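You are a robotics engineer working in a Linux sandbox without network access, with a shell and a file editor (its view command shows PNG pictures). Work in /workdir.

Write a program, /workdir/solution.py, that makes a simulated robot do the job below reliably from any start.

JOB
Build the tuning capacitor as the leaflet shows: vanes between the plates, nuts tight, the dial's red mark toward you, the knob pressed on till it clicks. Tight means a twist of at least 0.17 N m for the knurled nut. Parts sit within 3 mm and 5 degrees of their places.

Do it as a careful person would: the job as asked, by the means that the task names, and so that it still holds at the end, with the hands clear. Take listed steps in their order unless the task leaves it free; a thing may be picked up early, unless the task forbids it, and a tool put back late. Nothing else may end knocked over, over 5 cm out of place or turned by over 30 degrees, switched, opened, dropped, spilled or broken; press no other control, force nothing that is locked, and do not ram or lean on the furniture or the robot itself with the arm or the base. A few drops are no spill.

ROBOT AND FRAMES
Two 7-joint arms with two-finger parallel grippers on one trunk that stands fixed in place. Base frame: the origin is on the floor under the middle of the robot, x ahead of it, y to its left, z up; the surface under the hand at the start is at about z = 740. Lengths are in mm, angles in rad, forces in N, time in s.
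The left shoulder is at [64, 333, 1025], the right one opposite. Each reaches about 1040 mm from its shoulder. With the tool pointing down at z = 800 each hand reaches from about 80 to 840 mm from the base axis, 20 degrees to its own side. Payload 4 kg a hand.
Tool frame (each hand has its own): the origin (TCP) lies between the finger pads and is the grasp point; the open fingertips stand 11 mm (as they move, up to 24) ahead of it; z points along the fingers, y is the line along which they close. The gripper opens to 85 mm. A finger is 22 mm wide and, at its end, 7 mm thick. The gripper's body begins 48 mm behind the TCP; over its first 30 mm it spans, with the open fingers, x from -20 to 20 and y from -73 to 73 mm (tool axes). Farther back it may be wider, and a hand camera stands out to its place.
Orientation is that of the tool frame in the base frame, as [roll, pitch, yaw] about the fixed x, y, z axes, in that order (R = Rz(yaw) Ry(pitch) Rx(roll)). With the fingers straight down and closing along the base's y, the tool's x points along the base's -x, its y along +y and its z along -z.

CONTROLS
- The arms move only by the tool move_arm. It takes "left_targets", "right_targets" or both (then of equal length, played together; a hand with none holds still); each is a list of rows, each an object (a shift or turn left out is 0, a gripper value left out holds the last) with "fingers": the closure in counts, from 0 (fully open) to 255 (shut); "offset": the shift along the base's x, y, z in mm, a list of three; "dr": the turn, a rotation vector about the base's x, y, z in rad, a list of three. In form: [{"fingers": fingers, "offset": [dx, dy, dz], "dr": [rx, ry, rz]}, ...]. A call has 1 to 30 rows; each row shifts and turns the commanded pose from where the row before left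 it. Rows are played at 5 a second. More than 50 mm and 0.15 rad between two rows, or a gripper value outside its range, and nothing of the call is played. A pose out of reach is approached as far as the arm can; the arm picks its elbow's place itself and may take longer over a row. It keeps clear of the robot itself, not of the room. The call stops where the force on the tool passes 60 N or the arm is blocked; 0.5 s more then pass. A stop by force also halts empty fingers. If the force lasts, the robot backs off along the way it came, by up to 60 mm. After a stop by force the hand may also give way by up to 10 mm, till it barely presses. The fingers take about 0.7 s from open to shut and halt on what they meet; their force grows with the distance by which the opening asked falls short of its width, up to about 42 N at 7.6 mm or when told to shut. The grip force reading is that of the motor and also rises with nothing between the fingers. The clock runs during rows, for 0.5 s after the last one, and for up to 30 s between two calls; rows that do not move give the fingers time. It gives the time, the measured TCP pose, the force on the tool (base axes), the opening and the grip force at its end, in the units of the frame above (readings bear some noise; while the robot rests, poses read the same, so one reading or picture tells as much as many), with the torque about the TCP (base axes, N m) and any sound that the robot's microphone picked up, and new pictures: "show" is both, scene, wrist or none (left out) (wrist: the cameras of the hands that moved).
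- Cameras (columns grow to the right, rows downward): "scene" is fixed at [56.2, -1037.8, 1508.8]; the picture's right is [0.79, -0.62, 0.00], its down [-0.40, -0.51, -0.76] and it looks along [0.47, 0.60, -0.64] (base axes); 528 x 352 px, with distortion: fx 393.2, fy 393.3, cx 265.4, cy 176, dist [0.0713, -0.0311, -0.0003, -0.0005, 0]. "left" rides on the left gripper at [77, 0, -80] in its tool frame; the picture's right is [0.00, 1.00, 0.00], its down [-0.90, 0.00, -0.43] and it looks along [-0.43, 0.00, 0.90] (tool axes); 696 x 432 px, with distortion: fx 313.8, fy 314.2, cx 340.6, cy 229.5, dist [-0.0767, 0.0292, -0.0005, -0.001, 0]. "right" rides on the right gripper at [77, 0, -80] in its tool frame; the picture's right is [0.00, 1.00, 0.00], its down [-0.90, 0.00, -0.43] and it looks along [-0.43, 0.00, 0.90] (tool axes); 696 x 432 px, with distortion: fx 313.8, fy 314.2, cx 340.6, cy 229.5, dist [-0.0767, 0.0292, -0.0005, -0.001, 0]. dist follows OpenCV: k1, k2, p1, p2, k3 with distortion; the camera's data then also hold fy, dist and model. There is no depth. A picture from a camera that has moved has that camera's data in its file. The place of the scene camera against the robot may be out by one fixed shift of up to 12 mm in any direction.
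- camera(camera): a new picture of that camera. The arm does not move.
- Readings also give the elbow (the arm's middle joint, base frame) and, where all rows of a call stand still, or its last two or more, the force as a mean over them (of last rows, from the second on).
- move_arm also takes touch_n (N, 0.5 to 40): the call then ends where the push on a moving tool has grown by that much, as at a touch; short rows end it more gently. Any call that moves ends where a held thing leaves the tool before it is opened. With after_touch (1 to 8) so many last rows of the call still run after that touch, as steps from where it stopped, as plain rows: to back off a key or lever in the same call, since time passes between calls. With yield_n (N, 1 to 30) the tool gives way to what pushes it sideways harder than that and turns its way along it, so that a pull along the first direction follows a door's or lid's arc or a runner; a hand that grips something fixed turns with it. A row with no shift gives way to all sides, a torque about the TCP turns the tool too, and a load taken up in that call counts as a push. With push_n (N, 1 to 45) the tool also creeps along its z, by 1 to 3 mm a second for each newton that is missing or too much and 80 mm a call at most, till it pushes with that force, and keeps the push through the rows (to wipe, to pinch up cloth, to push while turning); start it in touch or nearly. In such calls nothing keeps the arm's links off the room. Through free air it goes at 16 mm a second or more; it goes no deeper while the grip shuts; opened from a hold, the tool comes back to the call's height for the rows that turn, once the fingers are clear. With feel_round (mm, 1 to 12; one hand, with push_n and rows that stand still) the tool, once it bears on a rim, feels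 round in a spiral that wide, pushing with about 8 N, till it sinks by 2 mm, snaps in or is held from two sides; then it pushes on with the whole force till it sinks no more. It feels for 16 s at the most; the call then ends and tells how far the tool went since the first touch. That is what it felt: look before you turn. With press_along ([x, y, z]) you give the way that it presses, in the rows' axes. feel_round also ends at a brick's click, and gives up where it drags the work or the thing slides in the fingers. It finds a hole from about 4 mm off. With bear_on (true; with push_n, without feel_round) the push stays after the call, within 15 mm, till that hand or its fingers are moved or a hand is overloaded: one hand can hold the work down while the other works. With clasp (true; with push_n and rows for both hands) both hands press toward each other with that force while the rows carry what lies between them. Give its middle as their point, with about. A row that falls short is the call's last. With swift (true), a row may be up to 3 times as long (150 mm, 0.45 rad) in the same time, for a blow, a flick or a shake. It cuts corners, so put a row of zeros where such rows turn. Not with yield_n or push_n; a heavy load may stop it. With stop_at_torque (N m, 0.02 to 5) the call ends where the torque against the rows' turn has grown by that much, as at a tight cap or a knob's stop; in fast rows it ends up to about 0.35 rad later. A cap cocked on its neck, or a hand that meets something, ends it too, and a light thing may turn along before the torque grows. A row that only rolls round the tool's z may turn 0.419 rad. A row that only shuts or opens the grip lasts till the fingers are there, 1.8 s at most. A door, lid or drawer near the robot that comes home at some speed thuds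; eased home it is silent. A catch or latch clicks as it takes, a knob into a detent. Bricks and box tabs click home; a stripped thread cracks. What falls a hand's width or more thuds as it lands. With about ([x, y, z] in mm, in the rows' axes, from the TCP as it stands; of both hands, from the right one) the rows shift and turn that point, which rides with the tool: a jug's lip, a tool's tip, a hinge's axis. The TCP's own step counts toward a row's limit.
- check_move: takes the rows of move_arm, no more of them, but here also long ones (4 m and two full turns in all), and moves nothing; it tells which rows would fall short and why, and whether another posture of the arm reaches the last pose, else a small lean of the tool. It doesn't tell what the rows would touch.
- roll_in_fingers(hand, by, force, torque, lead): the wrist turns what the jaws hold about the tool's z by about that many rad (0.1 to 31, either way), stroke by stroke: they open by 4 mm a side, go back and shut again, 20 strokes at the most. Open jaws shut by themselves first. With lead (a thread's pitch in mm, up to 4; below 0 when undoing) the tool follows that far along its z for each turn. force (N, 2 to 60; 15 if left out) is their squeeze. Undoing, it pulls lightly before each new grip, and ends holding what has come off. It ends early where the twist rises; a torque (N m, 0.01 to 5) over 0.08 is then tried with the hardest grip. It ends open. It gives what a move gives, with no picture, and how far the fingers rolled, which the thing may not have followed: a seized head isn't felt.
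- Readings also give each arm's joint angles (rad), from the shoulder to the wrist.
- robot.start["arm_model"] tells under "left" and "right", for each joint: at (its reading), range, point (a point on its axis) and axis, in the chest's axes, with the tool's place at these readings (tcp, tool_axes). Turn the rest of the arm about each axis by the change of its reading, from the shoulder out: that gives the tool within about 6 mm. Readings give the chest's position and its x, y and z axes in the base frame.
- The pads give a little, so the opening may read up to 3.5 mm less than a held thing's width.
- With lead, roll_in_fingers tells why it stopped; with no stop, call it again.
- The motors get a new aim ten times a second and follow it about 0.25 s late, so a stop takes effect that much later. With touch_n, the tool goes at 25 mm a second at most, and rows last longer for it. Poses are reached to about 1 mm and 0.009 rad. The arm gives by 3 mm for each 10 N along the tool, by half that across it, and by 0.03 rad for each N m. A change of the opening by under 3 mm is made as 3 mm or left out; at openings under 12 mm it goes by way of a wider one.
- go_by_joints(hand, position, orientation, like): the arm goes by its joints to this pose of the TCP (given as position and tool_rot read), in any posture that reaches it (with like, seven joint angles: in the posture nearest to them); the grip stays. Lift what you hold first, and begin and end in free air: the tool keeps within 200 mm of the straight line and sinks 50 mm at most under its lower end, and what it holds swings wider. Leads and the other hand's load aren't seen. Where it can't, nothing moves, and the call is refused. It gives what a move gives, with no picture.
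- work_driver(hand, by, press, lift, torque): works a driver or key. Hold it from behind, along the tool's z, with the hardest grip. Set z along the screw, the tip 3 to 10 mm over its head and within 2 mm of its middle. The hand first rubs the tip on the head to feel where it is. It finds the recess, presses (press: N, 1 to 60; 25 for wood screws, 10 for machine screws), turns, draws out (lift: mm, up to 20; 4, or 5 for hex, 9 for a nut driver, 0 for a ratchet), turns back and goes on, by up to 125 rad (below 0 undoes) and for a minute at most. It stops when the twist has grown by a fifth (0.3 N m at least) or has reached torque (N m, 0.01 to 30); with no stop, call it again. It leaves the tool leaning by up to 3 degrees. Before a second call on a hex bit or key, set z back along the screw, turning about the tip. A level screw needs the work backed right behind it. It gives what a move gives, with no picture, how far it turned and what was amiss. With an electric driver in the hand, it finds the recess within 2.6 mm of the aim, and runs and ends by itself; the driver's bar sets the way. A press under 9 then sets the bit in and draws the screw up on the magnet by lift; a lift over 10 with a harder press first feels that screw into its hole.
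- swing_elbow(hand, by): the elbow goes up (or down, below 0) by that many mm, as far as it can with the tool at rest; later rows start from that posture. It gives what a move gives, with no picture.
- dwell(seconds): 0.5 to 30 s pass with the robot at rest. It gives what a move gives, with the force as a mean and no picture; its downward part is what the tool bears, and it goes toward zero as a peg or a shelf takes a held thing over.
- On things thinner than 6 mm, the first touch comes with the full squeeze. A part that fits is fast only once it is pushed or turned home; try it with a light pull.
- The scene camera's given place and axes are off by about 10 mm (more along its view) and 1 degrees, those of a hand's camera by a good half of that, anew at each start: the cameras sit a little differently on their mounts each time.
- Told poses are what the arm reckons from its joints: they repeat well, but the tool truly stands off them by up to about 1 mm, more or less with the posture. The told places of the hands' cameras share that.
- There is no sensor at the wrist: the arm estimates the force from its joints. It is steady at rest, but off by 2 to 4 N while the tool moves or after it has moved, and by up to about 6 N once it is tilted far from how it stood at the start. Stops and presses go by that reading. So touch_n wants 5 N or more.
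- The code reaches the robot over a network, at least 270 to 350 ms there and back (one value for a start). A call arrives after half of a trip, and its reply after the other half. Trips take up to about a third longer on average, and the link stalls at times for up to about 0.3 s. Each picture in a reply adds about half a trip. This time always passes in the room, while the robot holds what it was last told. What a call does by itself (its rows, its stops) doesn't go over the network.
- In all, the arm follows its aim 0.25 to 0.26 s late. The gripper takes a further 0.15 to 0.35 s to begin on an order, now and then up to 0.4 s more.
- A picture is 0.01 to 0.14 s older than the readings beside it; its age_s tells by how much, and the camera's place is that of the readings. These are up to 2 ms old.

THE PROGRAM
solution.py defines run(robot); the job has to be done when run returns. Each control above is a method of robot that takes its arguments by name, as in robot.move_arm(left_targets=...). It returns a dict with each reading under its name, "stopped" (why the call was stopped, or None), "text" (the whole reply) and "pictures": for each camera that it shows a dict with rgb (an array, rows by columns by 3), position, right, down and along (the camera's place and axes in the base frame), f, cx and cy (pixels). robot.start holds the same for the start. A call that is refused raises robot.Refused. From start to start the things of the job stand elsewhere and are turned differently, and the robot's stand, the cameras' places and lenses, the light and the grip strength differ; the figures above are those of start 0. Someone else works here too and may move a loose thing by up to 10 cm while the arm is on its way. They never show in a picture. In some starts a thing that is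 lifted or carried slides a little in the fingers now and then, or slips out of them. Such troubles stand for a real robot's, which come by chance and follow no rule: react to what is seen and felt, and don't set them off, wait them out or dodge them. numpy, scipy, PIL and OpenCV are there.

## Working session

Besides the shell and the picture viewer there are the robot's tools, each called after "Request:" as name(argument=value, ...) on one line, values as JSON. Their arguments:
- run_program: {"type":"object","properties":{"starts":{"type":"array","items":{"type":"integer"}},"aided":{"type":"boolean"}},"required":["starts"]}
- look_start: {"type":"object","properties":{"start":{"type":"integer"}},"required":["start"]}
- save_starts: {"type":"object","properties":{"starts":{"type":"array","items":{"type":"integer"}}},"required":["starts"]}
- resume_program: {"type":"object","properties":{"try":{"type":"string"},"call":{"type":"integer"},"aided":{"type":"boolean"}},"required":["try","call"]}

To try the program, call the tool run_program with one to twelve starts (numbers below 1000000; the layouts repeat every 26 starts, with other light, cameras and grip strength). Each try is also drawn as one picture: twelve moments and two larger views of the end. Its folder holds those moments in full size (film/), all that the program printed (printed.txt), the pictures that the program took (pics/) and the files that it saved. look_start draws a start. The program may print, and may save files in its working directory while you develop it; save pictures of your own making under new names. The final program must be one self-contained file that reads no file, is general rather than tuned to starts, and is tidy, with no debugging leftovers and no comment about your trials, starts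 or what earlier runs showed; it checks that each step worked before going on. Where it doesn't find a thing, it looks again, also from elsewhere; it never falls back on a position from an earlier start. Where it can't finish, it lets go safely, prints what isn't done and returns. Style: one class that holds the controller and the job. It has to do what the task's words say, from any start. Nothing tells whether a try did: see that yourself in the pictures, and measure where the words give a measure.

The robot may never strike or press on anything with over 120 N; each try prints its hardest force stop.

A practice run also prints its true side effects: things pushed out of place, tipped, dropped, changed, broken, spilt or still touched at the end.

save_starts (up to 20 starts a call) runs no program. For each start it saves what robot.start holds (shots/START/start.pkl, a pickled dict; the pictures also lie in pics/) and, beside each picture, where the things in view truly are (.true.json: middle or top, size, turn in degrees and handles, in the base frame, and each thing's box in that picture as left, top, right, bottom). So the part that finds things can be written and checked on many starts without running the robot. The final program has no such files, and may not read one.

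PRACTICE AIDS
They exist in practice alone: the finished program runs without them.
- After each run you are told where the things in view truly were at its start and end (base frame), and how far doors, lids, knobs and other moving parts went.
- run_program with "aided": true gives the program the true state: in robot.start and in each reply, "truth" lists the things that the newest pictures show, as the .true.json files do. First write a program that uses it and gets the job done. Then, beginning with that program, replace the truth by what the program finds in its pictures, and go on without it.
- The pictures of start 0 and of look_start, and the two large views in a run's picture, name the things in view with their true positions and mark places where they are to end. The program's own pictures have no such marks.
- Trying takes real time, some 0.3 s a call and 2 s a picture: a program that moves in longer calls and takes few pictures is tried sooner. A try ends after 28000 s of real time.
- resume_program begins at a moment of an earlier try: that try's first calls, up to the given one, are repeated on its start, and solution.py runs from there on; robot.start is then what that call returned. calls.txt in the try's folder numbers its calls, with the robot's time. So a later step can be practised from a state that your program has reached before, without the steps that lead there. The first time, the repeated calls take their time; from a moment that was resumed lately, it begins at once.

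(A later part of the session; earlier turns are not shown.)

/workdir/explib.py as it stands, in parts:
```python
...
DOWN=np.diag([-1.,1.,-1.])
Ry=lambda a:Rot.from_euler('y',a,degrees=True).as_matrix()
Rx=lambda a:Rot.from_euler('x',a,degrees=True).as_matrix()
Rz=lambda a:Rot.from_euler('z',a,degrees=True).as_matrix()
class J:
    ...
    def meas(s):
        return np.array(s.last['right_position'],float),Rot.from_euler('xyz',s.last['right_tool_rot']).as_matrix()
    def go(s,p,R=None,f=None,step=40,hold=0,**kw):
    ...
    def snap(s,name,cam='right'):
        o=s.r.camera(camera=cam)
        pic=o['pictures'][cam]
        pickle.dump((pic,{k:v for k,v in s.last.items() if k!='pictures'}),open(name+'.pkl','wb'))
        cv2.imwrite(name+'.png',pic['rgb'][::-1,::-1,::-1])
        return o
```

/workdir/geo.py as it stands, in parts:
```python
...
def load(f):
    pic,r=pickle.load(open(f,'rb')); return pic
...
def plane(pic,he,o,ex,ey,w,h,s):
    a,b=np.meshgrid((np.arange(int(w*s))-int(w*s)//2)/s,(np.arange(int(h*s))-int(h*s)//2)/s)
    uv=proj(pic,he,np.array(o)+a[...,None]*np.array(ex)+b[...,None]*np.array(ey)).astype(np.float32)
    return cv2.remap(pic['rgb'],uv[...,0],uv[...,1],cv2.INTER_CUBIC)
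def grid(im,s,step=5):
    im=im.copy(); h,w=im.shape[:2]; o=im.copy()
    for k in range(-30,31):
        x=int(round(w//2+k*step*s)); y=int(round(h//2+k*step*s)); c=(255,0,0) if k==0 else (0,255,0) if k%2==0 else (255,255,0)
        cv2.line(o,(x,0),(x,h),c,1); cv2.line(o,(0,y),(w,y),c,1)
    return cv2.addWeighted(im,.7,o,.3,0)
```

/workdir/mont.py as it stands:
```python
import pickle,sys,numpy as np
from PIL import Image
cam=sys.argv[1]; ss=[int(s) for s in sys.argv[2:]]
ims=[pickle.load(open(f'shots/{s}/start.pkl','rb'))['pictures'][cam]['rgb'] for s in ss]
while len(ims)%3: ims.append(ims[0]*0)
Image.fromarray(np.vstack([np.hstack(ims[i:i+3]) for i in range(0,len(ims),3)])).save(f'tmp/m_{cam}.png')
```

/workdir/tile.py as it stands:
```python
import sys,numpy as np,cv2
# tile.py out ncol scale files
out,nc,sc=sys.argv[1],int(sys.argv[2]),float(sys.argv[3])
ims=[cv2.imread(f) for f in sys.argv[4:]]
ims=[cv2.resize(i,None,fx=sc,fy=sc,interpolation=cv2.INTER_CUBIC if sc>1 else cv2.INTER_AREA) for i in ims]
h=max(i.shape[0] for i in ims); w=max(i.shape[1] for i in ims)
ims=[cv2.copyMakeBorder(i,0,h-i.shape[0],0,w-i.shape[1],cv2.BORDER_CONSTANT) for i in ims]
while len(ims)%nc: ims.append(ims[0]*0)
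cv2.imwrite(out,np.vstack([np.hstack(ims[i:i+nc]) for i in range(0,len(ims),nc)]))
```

View /workdir/tmp/a.png

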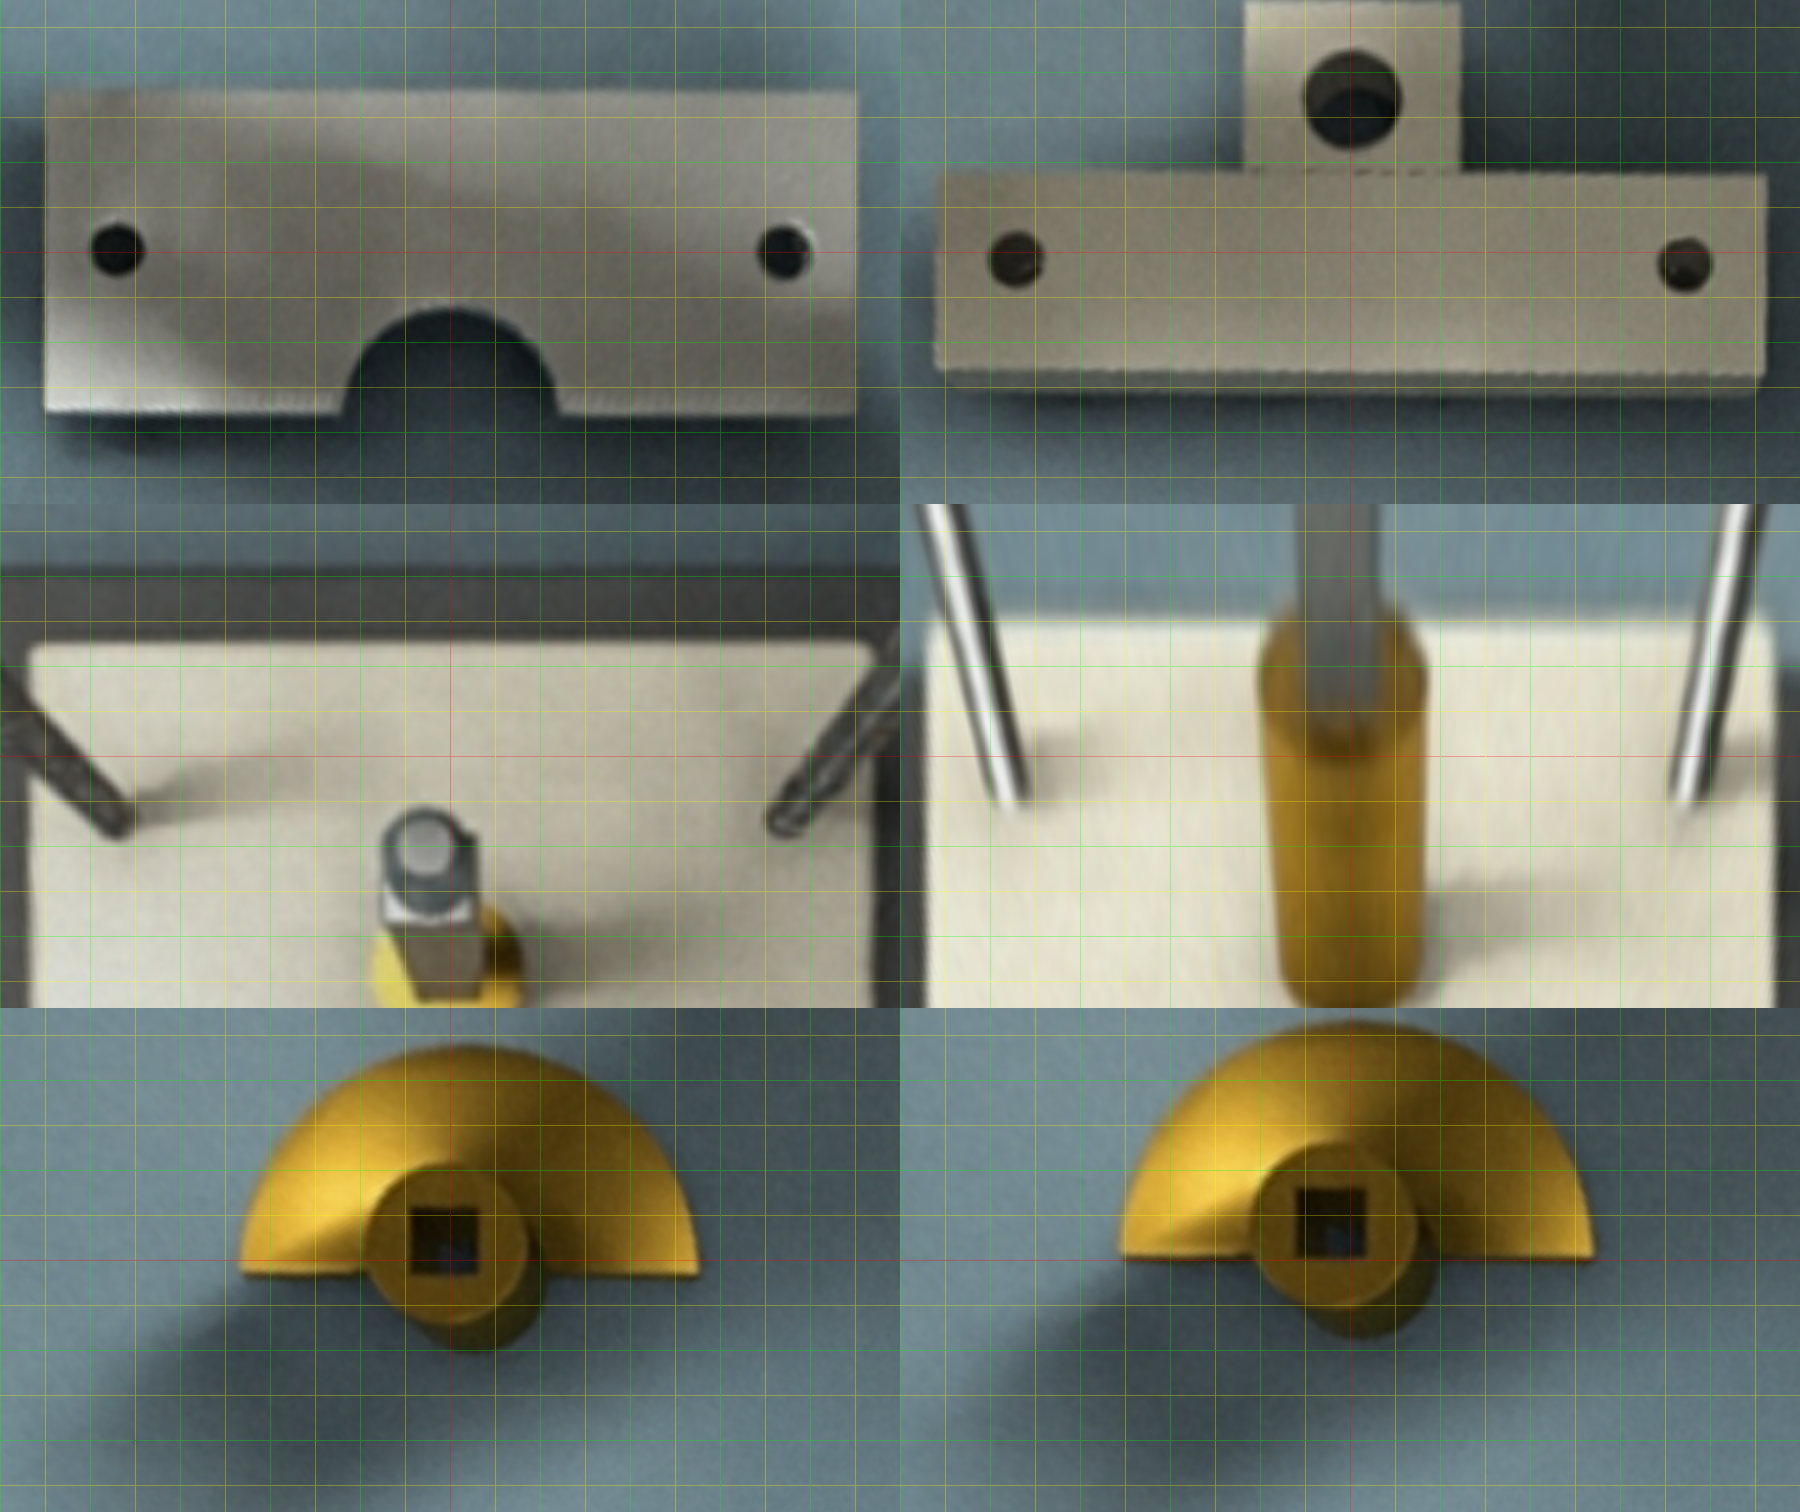

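```bash
cd /workdir; cat > m2.py <<'E'
from geo import *
he=np.load('he0.npy')
A='runs/004_start0/';B='runs/005_start0/'
def top(f,x,y,z,yaw,w=120,h=96,s=5):
    a=np.radians(yaw); ex=np.array([np.cos(a),np.sin(a),0]); ey=np.array([-np.sin(a),np.cos(a),0])
    return grid(plane(load(f),he,[x,y,z],-ey,-ex,w,h,s),s)
ims=[top(B+f+'.pkl',544,-520,z,0) for z in (756,750) for f in ('j1','j9','j5')]
a=np.vstack([np.hstack(ims[i:i+3]) for i in range(0,6,3)])
s=6
v=lambda f,o,ex,w:grid(plane(load(B+f+'.pkl'),he,o,ex,[0,0,-1],w,130,s),s)
b=np.hstack([v('j3',[544,-520,800],[0,-1,0],100),v('j3',[526,-520,800],[0,-1,0],50),v('j7',[535,-520,800],[1,0,0],75),v('j7',[535,-557,800],[1,0,0],75)])
cv2.imwrite('tmp/a.png',np.vstack([a,b])[...,::-1])
E
python3 m2.py
```

```text
(no output)
```

View /workdir/tmp/a.png

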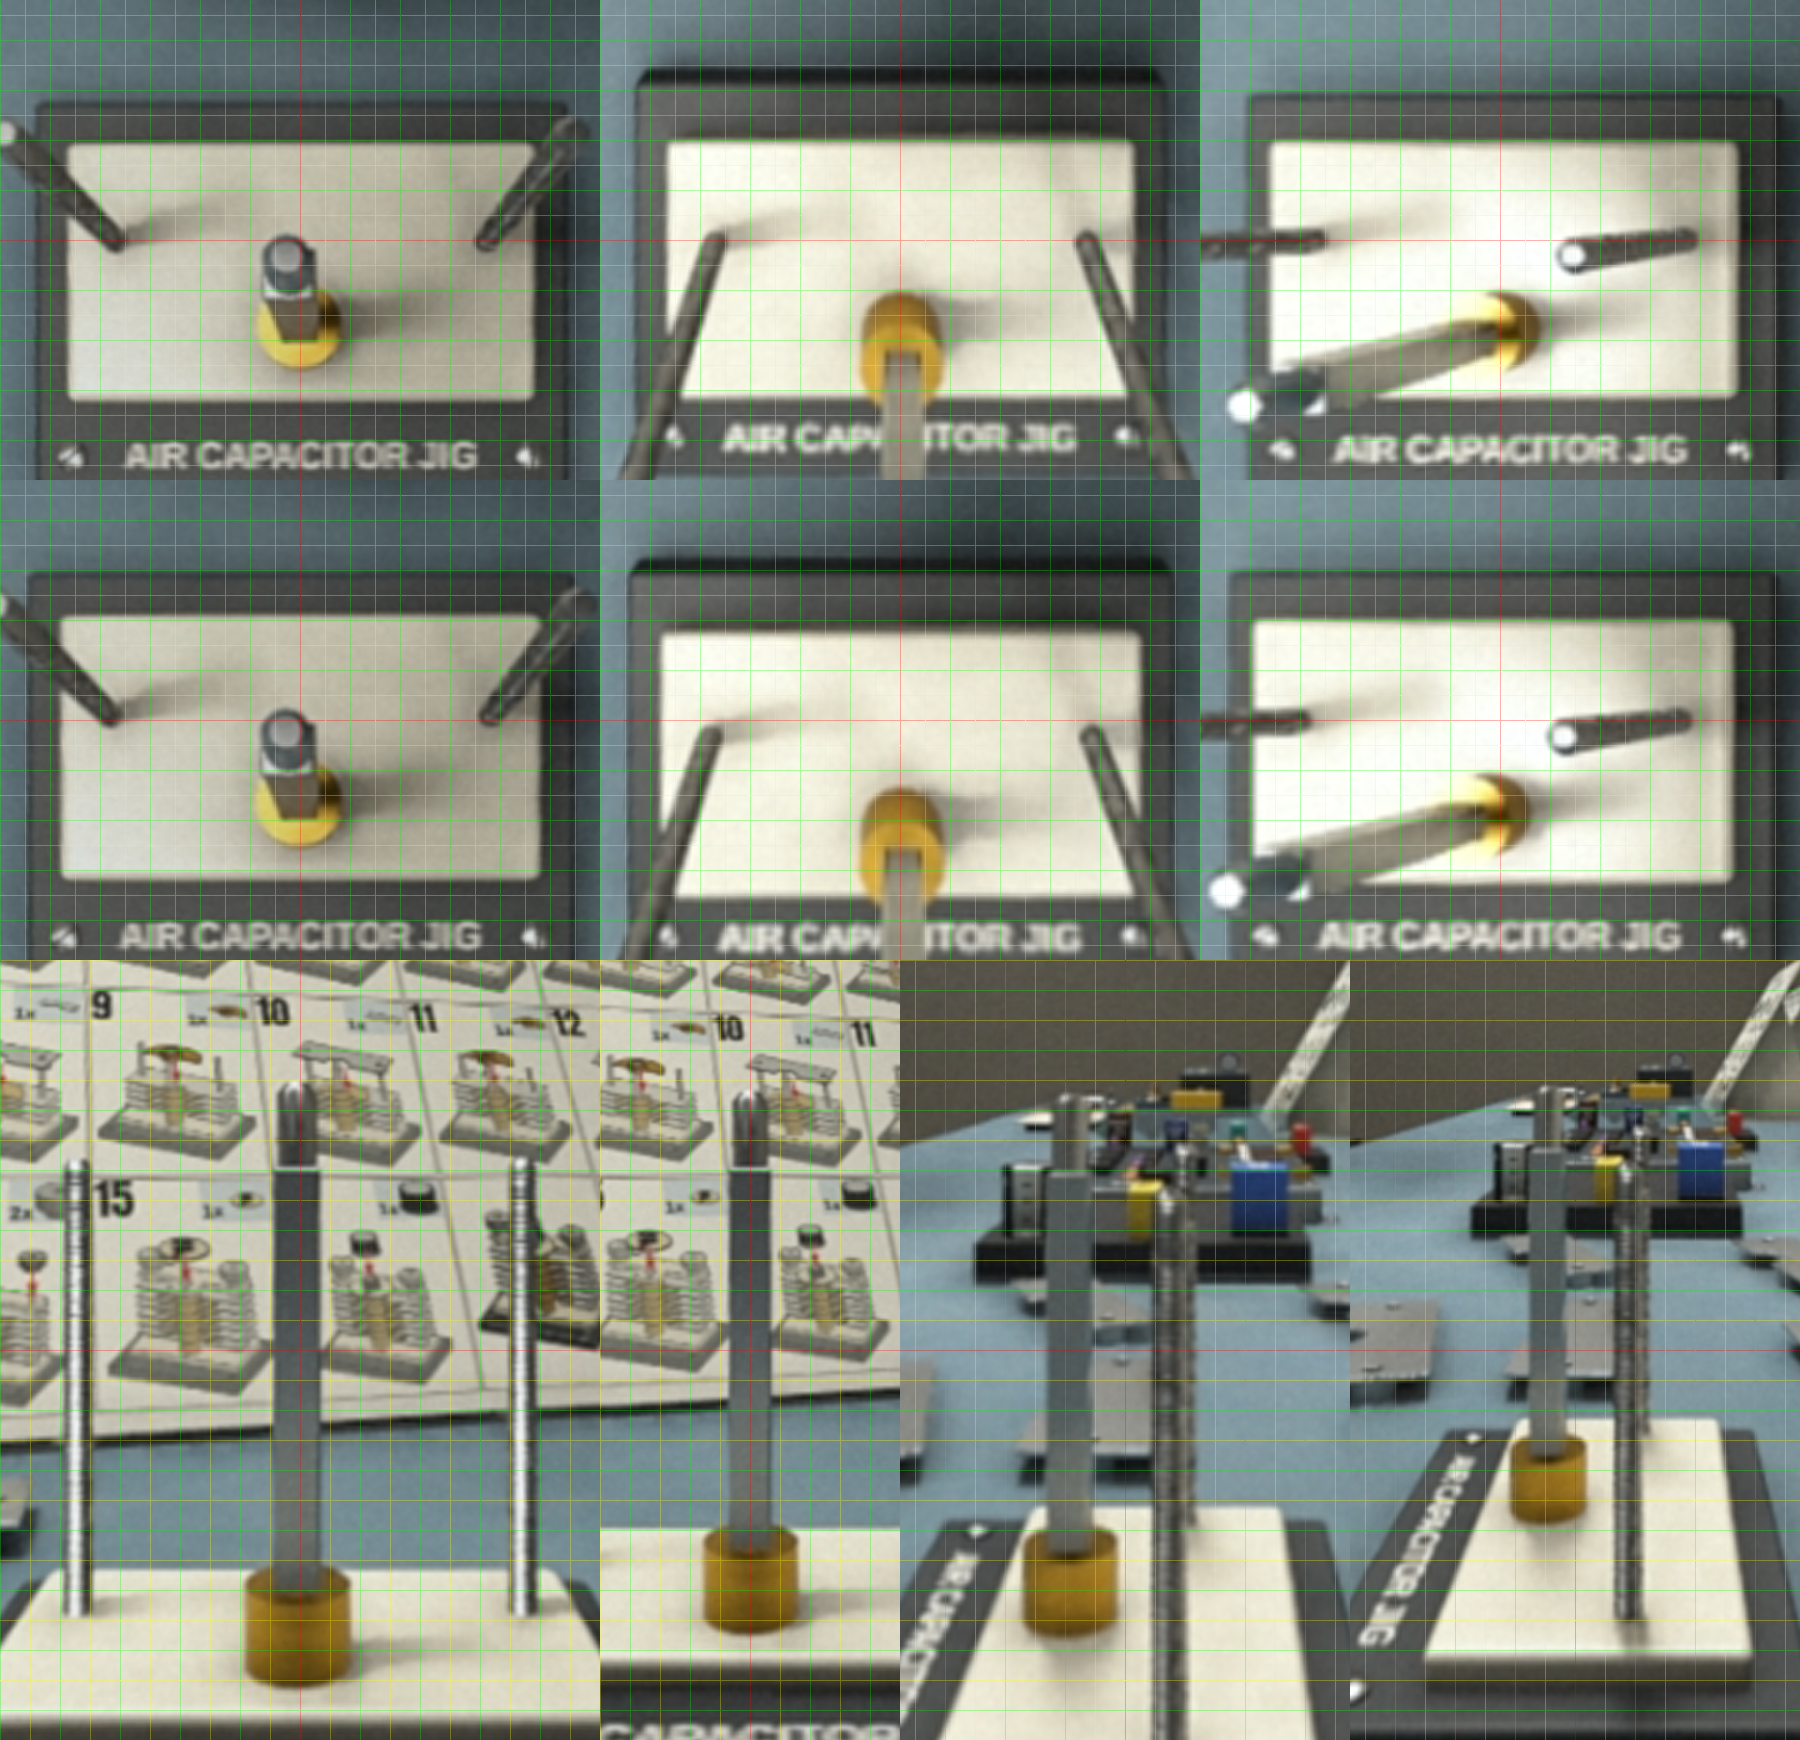

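```bash
cd /workdir; cat explib.py > solution.py; cat >> solution.py <<'E'
def run(robot):
    j=J(robot); rng=np.random.default_rng(0)
    R=Rz(90)@DOWN
    j.go([544,-500,900],R)
    rep=j.rep; j.rep=lambda:None
    for step in (1,2,3,5,10):
        E=[]
        for k in range(8):
            t=np.array([544,-500,880])+rng.uniform(-1.5,1.5,3)
            j.go(t+[0,0,3*step+0.0],step=20)
            j.go(t,step=step+.01,hold=0)
            p,Rm=j.meas(); E.append(np.r_[p-t,Rot.from_matrix(Rm@R.T).as_rotvec()*57.3])
        E=np.array(E); print('step',step,E.mean(0).round(2),E.std(0).round(2),np.abs(E).max(0).round(2))
    j.rep=rep
    j.go([400,-380,950],DOWN)
    # left camera looks along -y at the right hand
    Rl0=Rot.from_euler('xyz',robot.start['left_tool_rot']).as_matrix(); pl=np.array(robot.start['left_position'])
    Rl=Rz(-90)@Ry(-64)@DOWN
    w=Rot.from_matrix(Rl@Rl0.T).as_rotvec(); d=np.array([400,-200,980])-pl
    o=robot.move_arm(left_targets=[{'offset':list(d/20),'dr':list(w/20)}]*20); print(o['text'])
    for f in (0,120,200):
        j.go([400,-380,900],Rz(90)@DOWN,f=f,hold=5); j.snap(f'g90_{f}','left')
    j.go([400,-380,900],Rz(180)@DOWN,f=200,hold=5); j.snap(f'g180_200','left')
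    j.go([400,-380,900],Rz(0)@DOWN,f=200,hold=5) if 0 else None
    def show(name,xy,yaw,fo,z):
        R=Rz(yaw)@DOWN
        j.go([xy[0],xy[1],900],R,f=fo); j.go([xy[0],xy[1],z+12]); j.go([xy[0],xy[1],z],step=3); j.snap(name+'_pre')
        j.go(j.p,f=255,hold=3); j.snap(name+'_grip')
        j.go([xy[0],xy[1],900]); j.snap(name+'_up')
        j.go([400,-330,960],Rz(90)@DOWN);j.go([400,-290,990],Rx(70)@Rz(90)@DOWN) if 0 else None
        j.go([400,-330,930],Rz(90)@DOWN); j.snap(name+'_side','left')
        j.go([400,-330,930],Rx(65)@Rz(90)@DOWN); j.snap(name+'_under','left')
        j.go([400,-330,930],Rz(90)@DOWN)
        j.go([xy[0],xy[1],900],R); j.go([xy[0],xy[1],z+12]); j.go([xy[0],xy[1],z],step=3); j.go(j.p,f=fo,hold=3); j.go([xy[0],xy[1],900])
    a=np.radians(18)
    show('plate',(352.95-26*np.sin(a),-306.2+26*np.cos(a)),108,115,740+4.5+23)
    show('vane',(348.3,-597.6),58,170,740+3+24)
    show('nut',(400,-718),90,150,740+7+24)
    show('bridge',(421.5,-497.6),80,100,740+4+22.5)
    show('dial',(606,-722),90,170,740+3+24)
E
```

```text
(no output)
```

Request:
run_program(starts=[0])

```text
start 0: the program ran to its end; ended at 288 s after 186 calls; force stops 0; side effects: none; picture: runs/006_start0/film.png
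truly, at the start (base frame, mm): stator plate middle [449.0, -380.0, 745.0], turned -79.0 degrees; rotor vane middle [428.0, -633.0, 745.0], turned -116.0 degrees; stator plate middle [352.0, -306.0, 745.0], turned -72.0 degrees; rotor vane middle [354.0, -602.0, 745.0], turned -122.0 degrees; stator plate middle [517.0, -376.0, 745.0], turned -92.0 degrees; rotor vane middle [542.0, -636.0, 745.0], turned -112.0 degrees; stator plate middle [494.0, -242.0, 745.0], turned -67.0 degrees; rotor vane middle [473.0, -718.0, 745.0], turned -86.0 degrees; stator plate middle [618.0, -406.0, 745.0], turned -80.0 degrees; rotor vane middle [620.0, -646.0, 745.0], turned -57.0 degrees; stator plate middle [614.0, -252.0, 745.0], turned -74.0 degrees; ceramic bridge middle [419.0, -497.0, 746.0], turned 80.0 degrees; tuning dial middle [606.0, -722.0, 745.0], turned 2.0 degrees; knurled nut middle [400.0, -718.0, 748.0], turned 102.0 degrees; knurled nut middle [533.0, -778.0, 748.0], turned 104.0 degrees; tuning knob middle [665.0, -781.0, 749.0], turned 20.0 degrees
truly, at the end (base frame, mm): stator plate middle [449.0, -380.0, 745.0], turned -79.0 degrees; rotor vane middle [428.0, -633.0, 745.0], turned -116.0 degrees; stator plate middle [354.0, -305.0, 745.0], turned -72.0 degrees; rotor vane middle [356.0, -603.0, 745.0], turned -122.0 degrees; stator plate middle [517.0, -376.0, 745.0], turned -92.0 degrees; rotor vane middle [542.0, -636.0, 745.0], turned -112.0 degrees; stator plate middle [494.0, -242.0, 745.0], turned -67.0 degrees; rotor vane middle [473.0, -718.0, 745.0], turned -86.0 degrees; stator plate middle [618.0, -406.0, 745.0], turned -80.0 degrees; rotor vane middle [620.0, -646.0, 745.0], turned -57.0 degrees; stator plate middle [614.0, -252.0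, 745.0], turned -74.0 degrees; ceramic bridge middle [423.0, -497.0, 746.0], turned 80.0 degrees; tuning dial middle [607.0, -721.0, 745.0], turned 2.0 degrees; knurled nut middle [401.0, -717.0, 748.0], turned 101.0 degrees; knurled nut middle [533.0, -778.0, 748.0], turned 104.0 degrees; tuning knob middle [665.0, -781.0, 749.0], turned 20.0 degrees
23, -0.26] w 40.9 41.4 None []
t 247.9 p [ 422.3 -498.6  777.7] dp [ 0.8 -1.  -0.8] dr [ 0.13  0.07 -0.04] F [0.6, 1.9, 0.2] M [-0.31, 0.23, -0.13] w 40.9 41.4 None []
t 249.5 p [ 422.7 -498.4  765.5] dp [ 1.2 -0.8 -1. ] dr [ 0.15  0.18 -0.04] F [2.1, 2.8, 0.9] M [-0.51, 0.32, 0.03] w 40.9 41.7 None []
t 251.6 p [ 422.6 -498.4  765.5] dp [ 1.1 -0.8 -1. ] dr [ 0.13  0.07 -0.04] F [2.0, 2.6, 1.4] M [-0.49, 0.31, 0.0] w 52.1 0.1 None []
t 253.2 p [ 421.7 -498.7  899.8] dp [ 0.2 -1.1 -0.2] dr [-0.   -0.02 -0.04] F [-1.4, 1.2, 0.0] M [-0.25, -0.27, -0.19] w 52.1 0.1 None []
t 255.7 p [ 606.9 -723.1  899. ] dp [ 0.9 -1.1 -1. ] dr [ 0.29  0.09 -0.18] F [0.6, 2.1, 0.5] M [-0.57, 0.29, -0.17] w 27.9 0.0 None []
t 257.3 p [ 607.7 -722.   778.8] dp [ 1.7  0.  -0.2] dr [ 0.11 -0.03 -0.18] F [-0.7, 2.9, 1.1] M [-0.49, -0.05, -0.17] w 27.9 0.0 None []
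t 259.0 p [ 607.6 -722.4  766. ] dp [ 1.6 -0.4 -1. ] dr [ 0.11 -0.03 -0.18] F [-0.3, 1.4, 0.5] M [-0.27, 0.06, 0.06] w 27.9 0.1 None []
t 261.5 p [ 607.6 -722.4  766.5] dp [ 1.6 -0.4 -0.5] dr [ 0.11 -0.03 -0.18] F [0.0, 1.5, 0.1] M [-0.34, 0.12, 0.02] w 18.1 41.9 None []
t 264.6 p [ 606.6 -722.5  898.3] dp [ 0.6 -0.5 -1.7] dr [ 0.11 -0.03 -0.18] F [-1.7, 2.5, -0.4] M [-0.5, -0.25, -0.26] w 18.1 41.5 None []
t 269.1 p [ 400.7 -330.4  959.4] dp [ 0.7 -0.4 -0.6] dr [-0.   -0.03 -0.18] F [0.2, 2.2, 1.2] M [-0.25, 0.02, -0.2] w 18.1 42.1 None []
t 270.1 p [ 401.  -330.3  929. ] dp [ 1.  -0.3 -1. ] dr [-0.   -0.03 -0.18] F [1.1, 0.0, 2.0] M [-0.06, 0.18, -0.14] w 18.1 41.6 None []
t 274.1 p [ 400.5 -329.8  929.4] dp [ 0.5  0.2 -0.6] dr [ 0.03  0.09 -0.23] F [-1.4, -0.6, -2.3] M [0.21, -0.02, -0.17] w 18.1 41.8 None []
t 277.2 p [ 400.1 -329.   929.4] dp [ 0.1  1.  -0.6] dr [-0.11 -0.21 -0.07] F [-0.5, 1.9, 0.7] M [-0.29, 0.04, -0.23] w 18.1 42.4 None []
t 280.5 p [ 606.8 -721.9  899. ] dp [ 0.8  0.1 -1. ] dr [ 0.23 -0.09 -0.13] F [1.2, 2.4, -0.9] M [-0.49, 0.32, -0.2] w 18.1 41.9 None []
t 282.1 p [ 607.4 -722.3  779.6] dp [ 1.4 -0.3  0.6] dr [-0.   -0.21 -0.13] F [-1.9, 2.6, 1.0] M [-0.6, -0.19, -0.19] w 18.1 41.8 None []
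t 283.8 p [ 607.1 -722.   766.7] dp [ 1.1  0.  -0.3] dr [ 0.11 -0.09 -0.18] F [-1.3, -0.4, 2.1] M [-0.03, -0.13, -0.03] w 18.1 42.1 None []
t 285.6 p [ 607.1 -722.1  766.8] dp [ 1.1 -0.1 -0.2] dr [ 0.11 -0.09 -0.18] F [-1.1, -0.5, 1.5] M [-0.07, -0.17, -0.02] w 28.3 0.0 None []
t 287.4 p [ 607.1 -722.6  899.2] dp [ 1.1 -0.6 -0.8] dr [ 0.11 -0.09 -0.18] F [2.7, 2.2, 2.7] M [-0.3, 0.47, -0.2] w 28.3 0.1 None []
```

```bash
cd /workdir; grep -n "^step\|41\.[0-9] None" runs/006_start0/printed.txt | cut -c1-170 | awk 'NR<=6 || NR%9==0'; grep -c stopped runs/006_start0/printed.txt; cd runs/006_start0; python3 ../../tile.py ../../tmp/a.png 3 0.95 g90_0.png g90_200.png g180_200.png plate_up.png plate_side.png plate_under.png vane_up.png vane_under.png nut_under.png bridge_up.png bridge_under.png dial_under.png
```

```text
2:step 1 [ 0.26 -0.18 -0.16 -0.16  0.03 -0.24] [0.13 0.3  0.27 0.02 0.   0.  ] [0.43 0.61 0.52 0.17 0.03 0.24]
3:step 2 [ 0.46 -0.29  0.05 -0.14  0.03 -0.24] [0.25 0.25 0.28 0.03 0.   0.  ] [0.85 0.68 0.53 0.17 0.03 0.24]
4:step 3 [ 0.48 -0.48  0.06 -0.13  0.03 -0.24] [0.31 0.21 0.21 0.02 0.   0.  ] [0.9  0.85 0.48 0.17 0.03 0.24]
5:step 5 [ 0.43 -0.35  0.29 -0.15  0.03 -0.24] [0.2  0.2  0.28 0.03 0.   0.  ] [0.72 0.69 0.71 0.17 0.03 0.24]
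6:step 10 [ 0.35 -0.15  0.03 -0.13  0.03 -0.25] [0.32 0.19 0.23 0.02 0.   0.02] [1.03 0.42 0.44 0.17 0.03 0.3 ]
35:t 137.0 p [ 346.  -282.3  767.5] dp [ 1.1 -0.8  0. ] dr [ 0.03 -0.09 -0.02] F [-1.2, 2.2, 2.5] M [-0.45, -0.13, -0.03] w 35.9 41.6 None []
39:t 145.4 p [ 401.2 -331.6  930.3] dp [ 1.2 -1.6  0.3] dr [ 0.15  0.13 -0.18] F [0.3, -0.2, -1.4] M [0.07, 0.31, 0.18] w 35.9 41.2 None []
63:t 197.1 p [ 400.9 -718.8  769.7] dp [ 0.9 -0.8 -1.3] dr [ 0.11 -0.02  0.05] F [0.4, 2.0, 1.9] M [-0.41, 0.16, -0.07] w 23.6 41.7 None []
80:t 238.1 p [ 401.  -330.6  929.1] dp [ 1.  -0.6 -0.9] dr [ 0.    0.21 -0.07] F [0.4, 0.8, -0.1] M [-0.27, 0.09, -0.19] w 40.9 41.7 None []
95:t 274.1 p [ 400.5 -329.8  929.4] dp [ 0.5  0.2 -0.6] dr [ 0.03  0.09 -0.23] F [-1.4, -0.6, -2.3] M [0.21, -0.02, -0.17] w 18.1 41.8 None []
0
```

View /workdir/tmp/a.png

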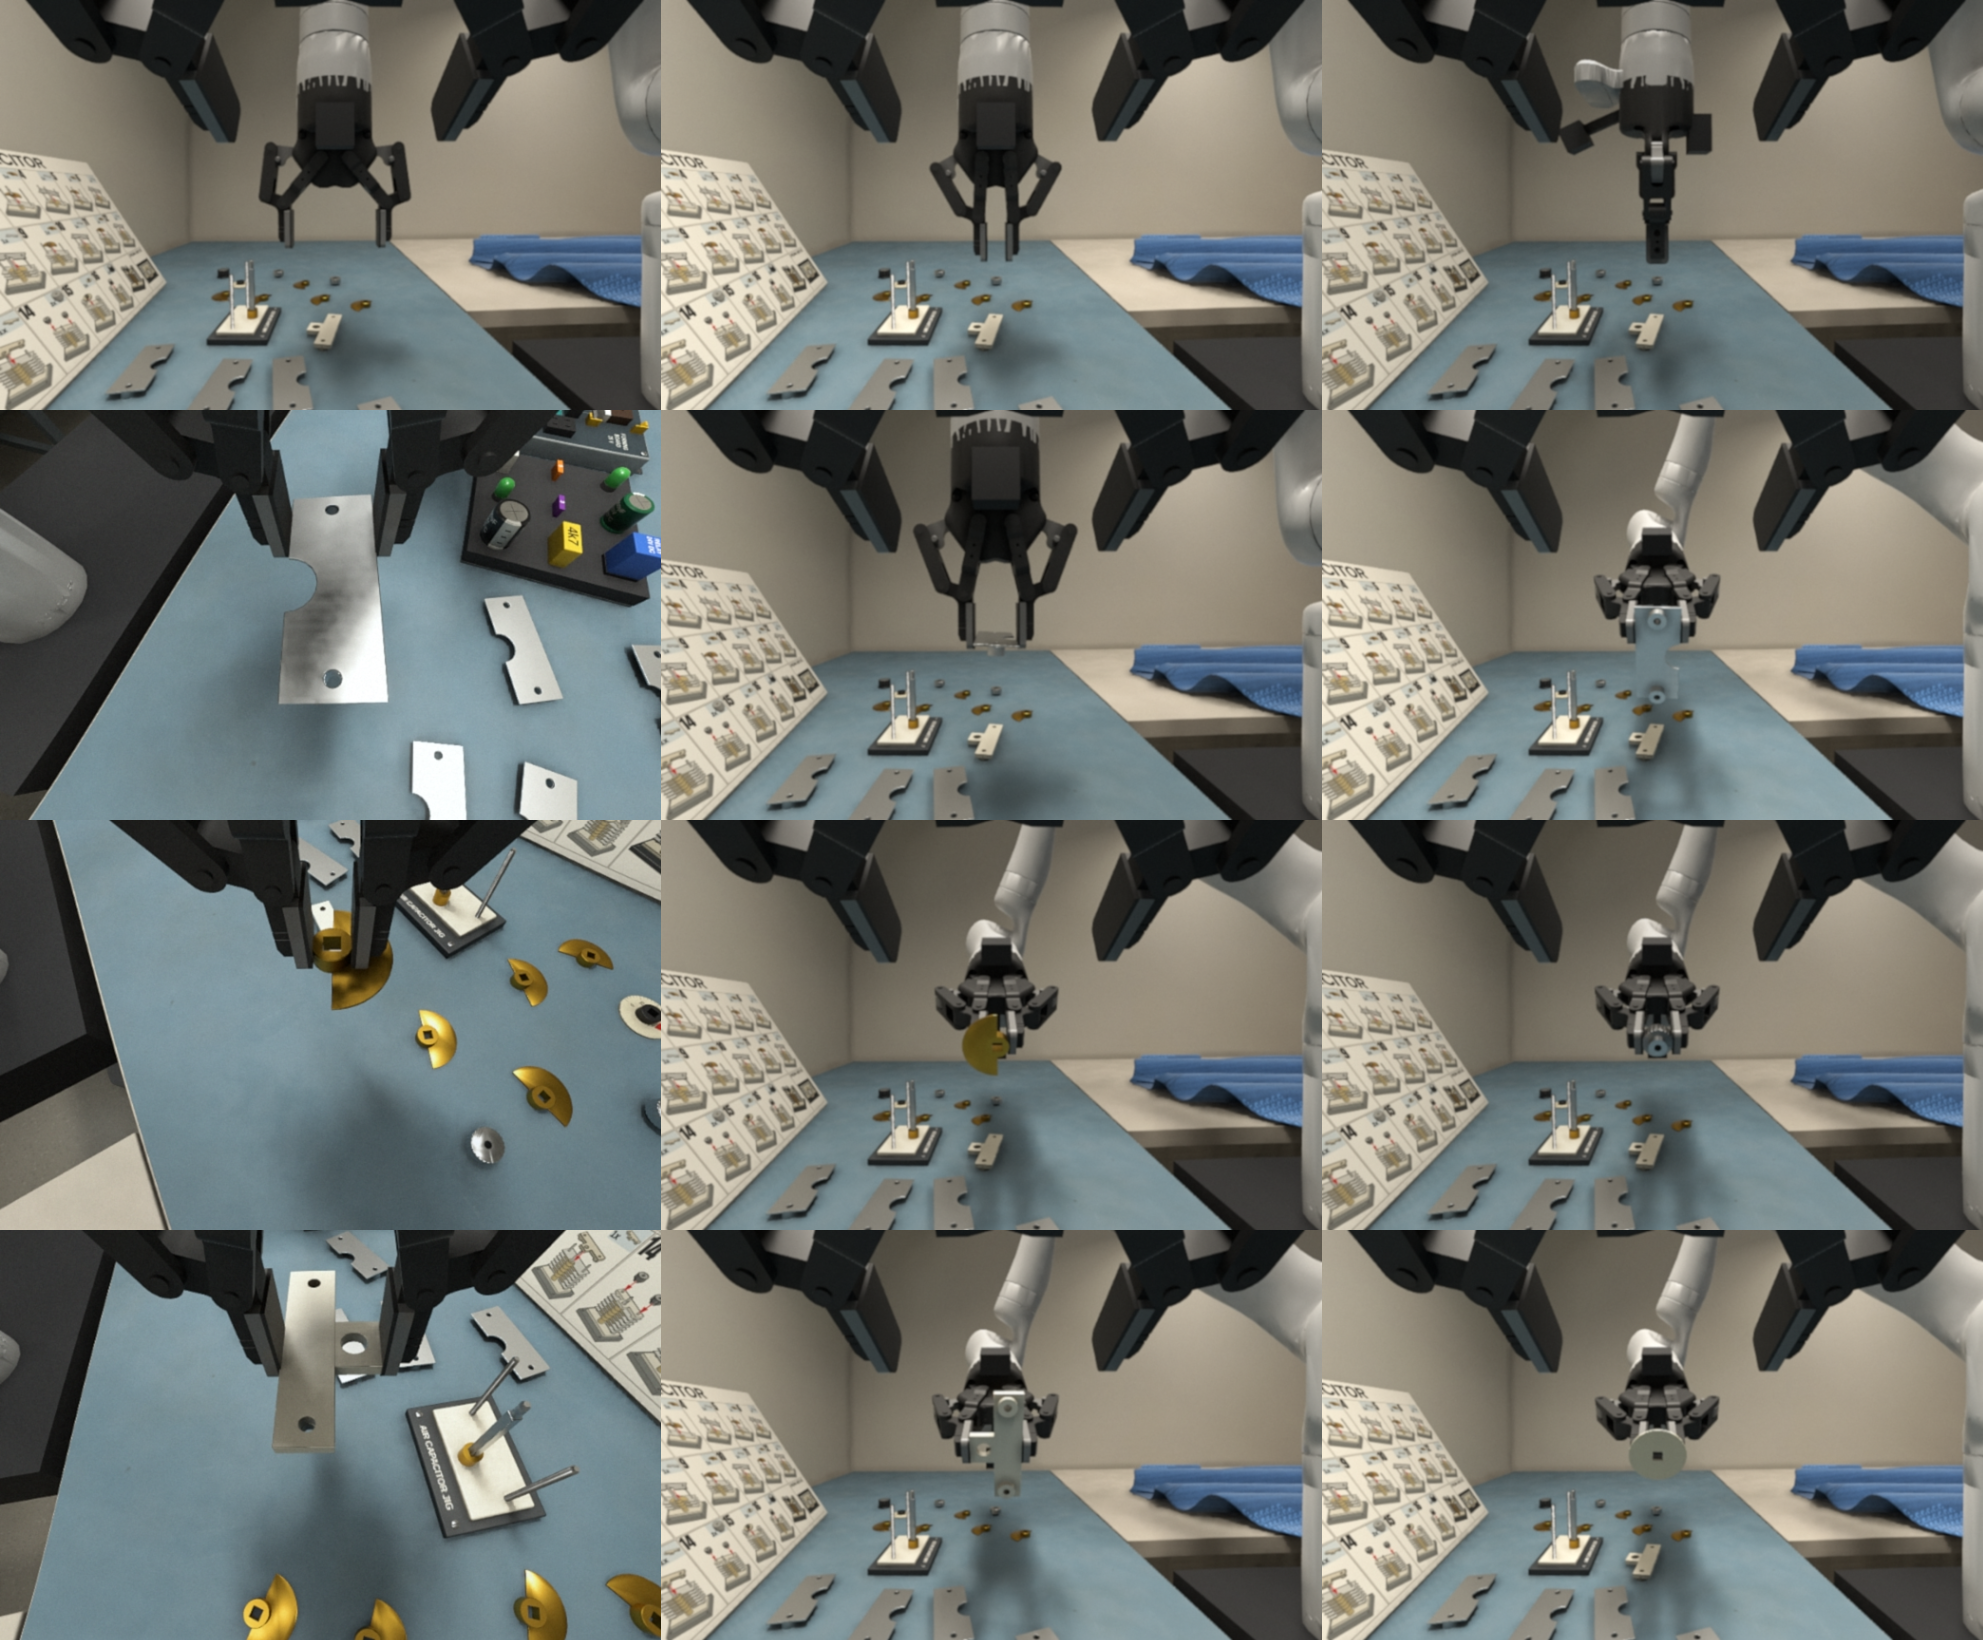

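```bash
cd /workdir; cat > m3.py <<'E'
from geo import *
D='runs/006_start0/'
c=lambda f:cv2.resize(cv2.imread(D+f+'.png')[195:315,305:395],None,fx=4,fy=4,interpolation=cv2.INTER_CUBIC)
a=np.hstack([c(n+'_under') for n in('plate','vane','nut','bridge','dial')])
c=lambda f:cv2.resize(cv2.imread(D+f+'.png')[215:275,305:395],None,fx=4,fy=4,interpolation=cv2.INTER_CUBIC)
b=np.hstack([c(n+'_side') for n in('plate','vane','nut','bridge','dial')])
z=np.zeros(6)
v=lambda f:grid(np.clip((plane(load(D+f+'.pkl'),z,[400,-380,960],[-1,0,0],[0,0,-1],200,220,3)/255.)**.6*255,0,255).astype(np.uint8),3,10)[...,::-1]
g=np.hstack([v('g90_120'),v('g90_200'),v('g180_200')])
cv2.imwrite('tmp/a.png',np.vstack([a,b,g]))
E
python3 m3.py
```

```text
(no output)
```

View /workdir/tmp/a.png

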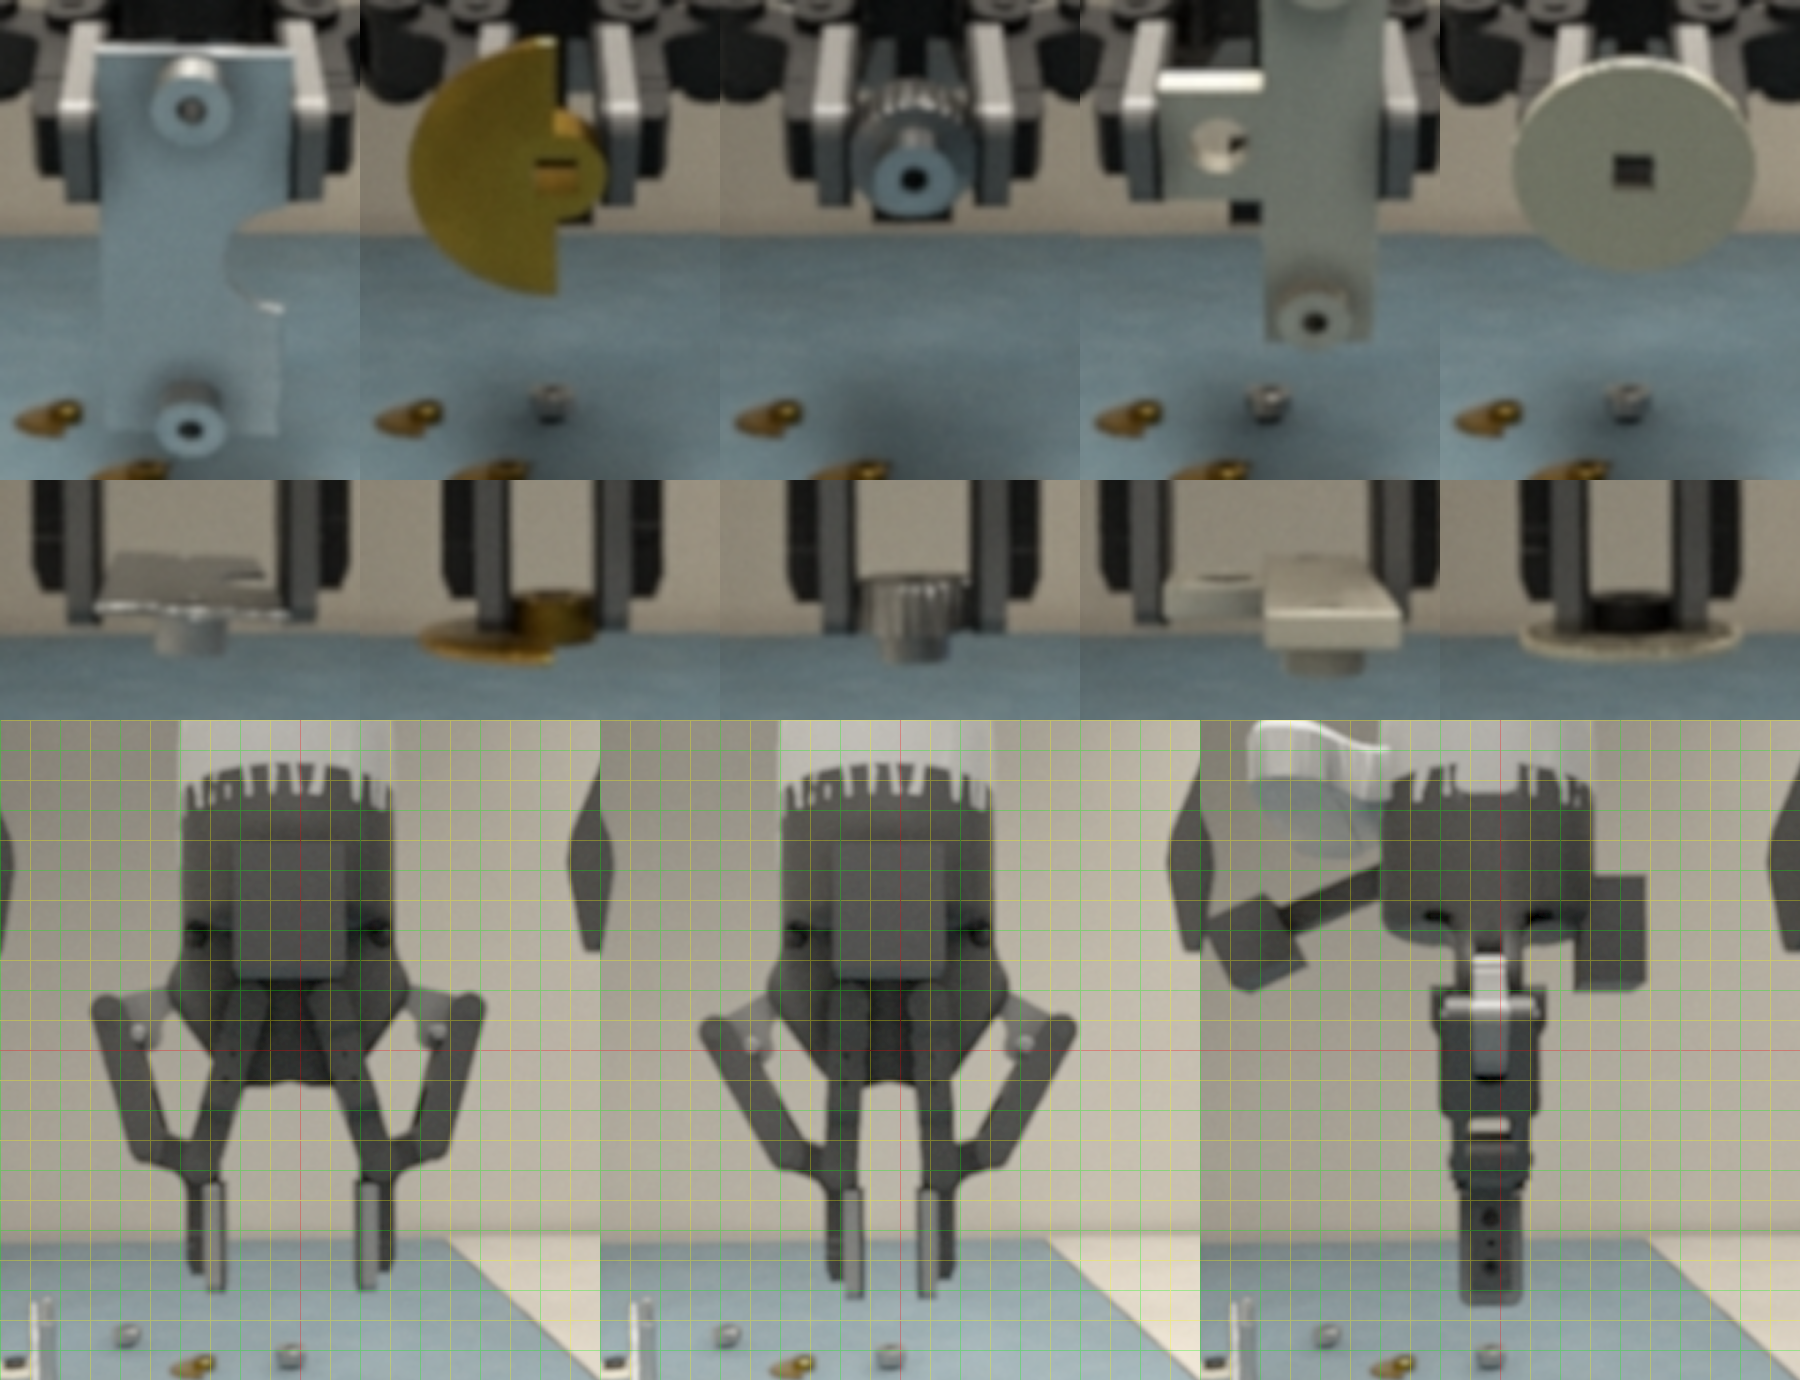

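```bash
cd /workdir; cat > m4.py <<'E'
from geo import *
ims=[]
P=[pickle.load(open(f'shots/{s}/start.pkl','rb'))['pictures']['right'] for s in (3,6,10,15,20,23)]+[load('runs/004_start0/'+f+'.pkl') for f in('plate','nut','knob')]
for p in P:
    L=np.log(cv2.GaussianBlur(p['rgb'].astype(np.float32),(0,0),.8)+6); w=L[...,0]-L[...,2]
    t=np.percentile(w[L[...,1]>np.log(50)],30); print(round(t,2),np.percentile(w[L[...,1]>np.log(50)],[5,15,50,70]).round(2))
    ims.append(cv2.applyColorMap(np.clip((w-t+.2)*255,0,255).astype(np.uint8),cv2.COLORMAP_TURBO))
cv2.imwrite('tmp/a.png',cv2.resize(np.vstack([np.hstack(ims[i:i+3]) for i in range(0,9,3)]),None,fx=.9,fy=.9))
E
python3 m4.py; python3 mont.py right 14 15 16 17 18 19 20 21 22 23 24 25; python3 tile.py tmp/b.png 1 0.8 tmp/m_right.png
```

```text
-0.25 [-0.28 -0.26 -0.24 -0.22]
-0.16 [-0.18 -0.17 -0.15 -0.13]
-0.14 [-0.17 -0.16 -0.13  0.09]
-0.2 [-0.23 -0.22 -0.19 -0.18]
-0.21 [-0.24 -0.22 -0.19  0.03]
-0.2 [-0.22 -0.21 -0.18 -0.17]
-0.22 [-0.24 -0.23 -0.21 -0.2 ]
-0.23 [-0.25 -0.24 -0.22 -0.21]
-0.23 [-0.25 -0.24 -0.22 -0.21]
```

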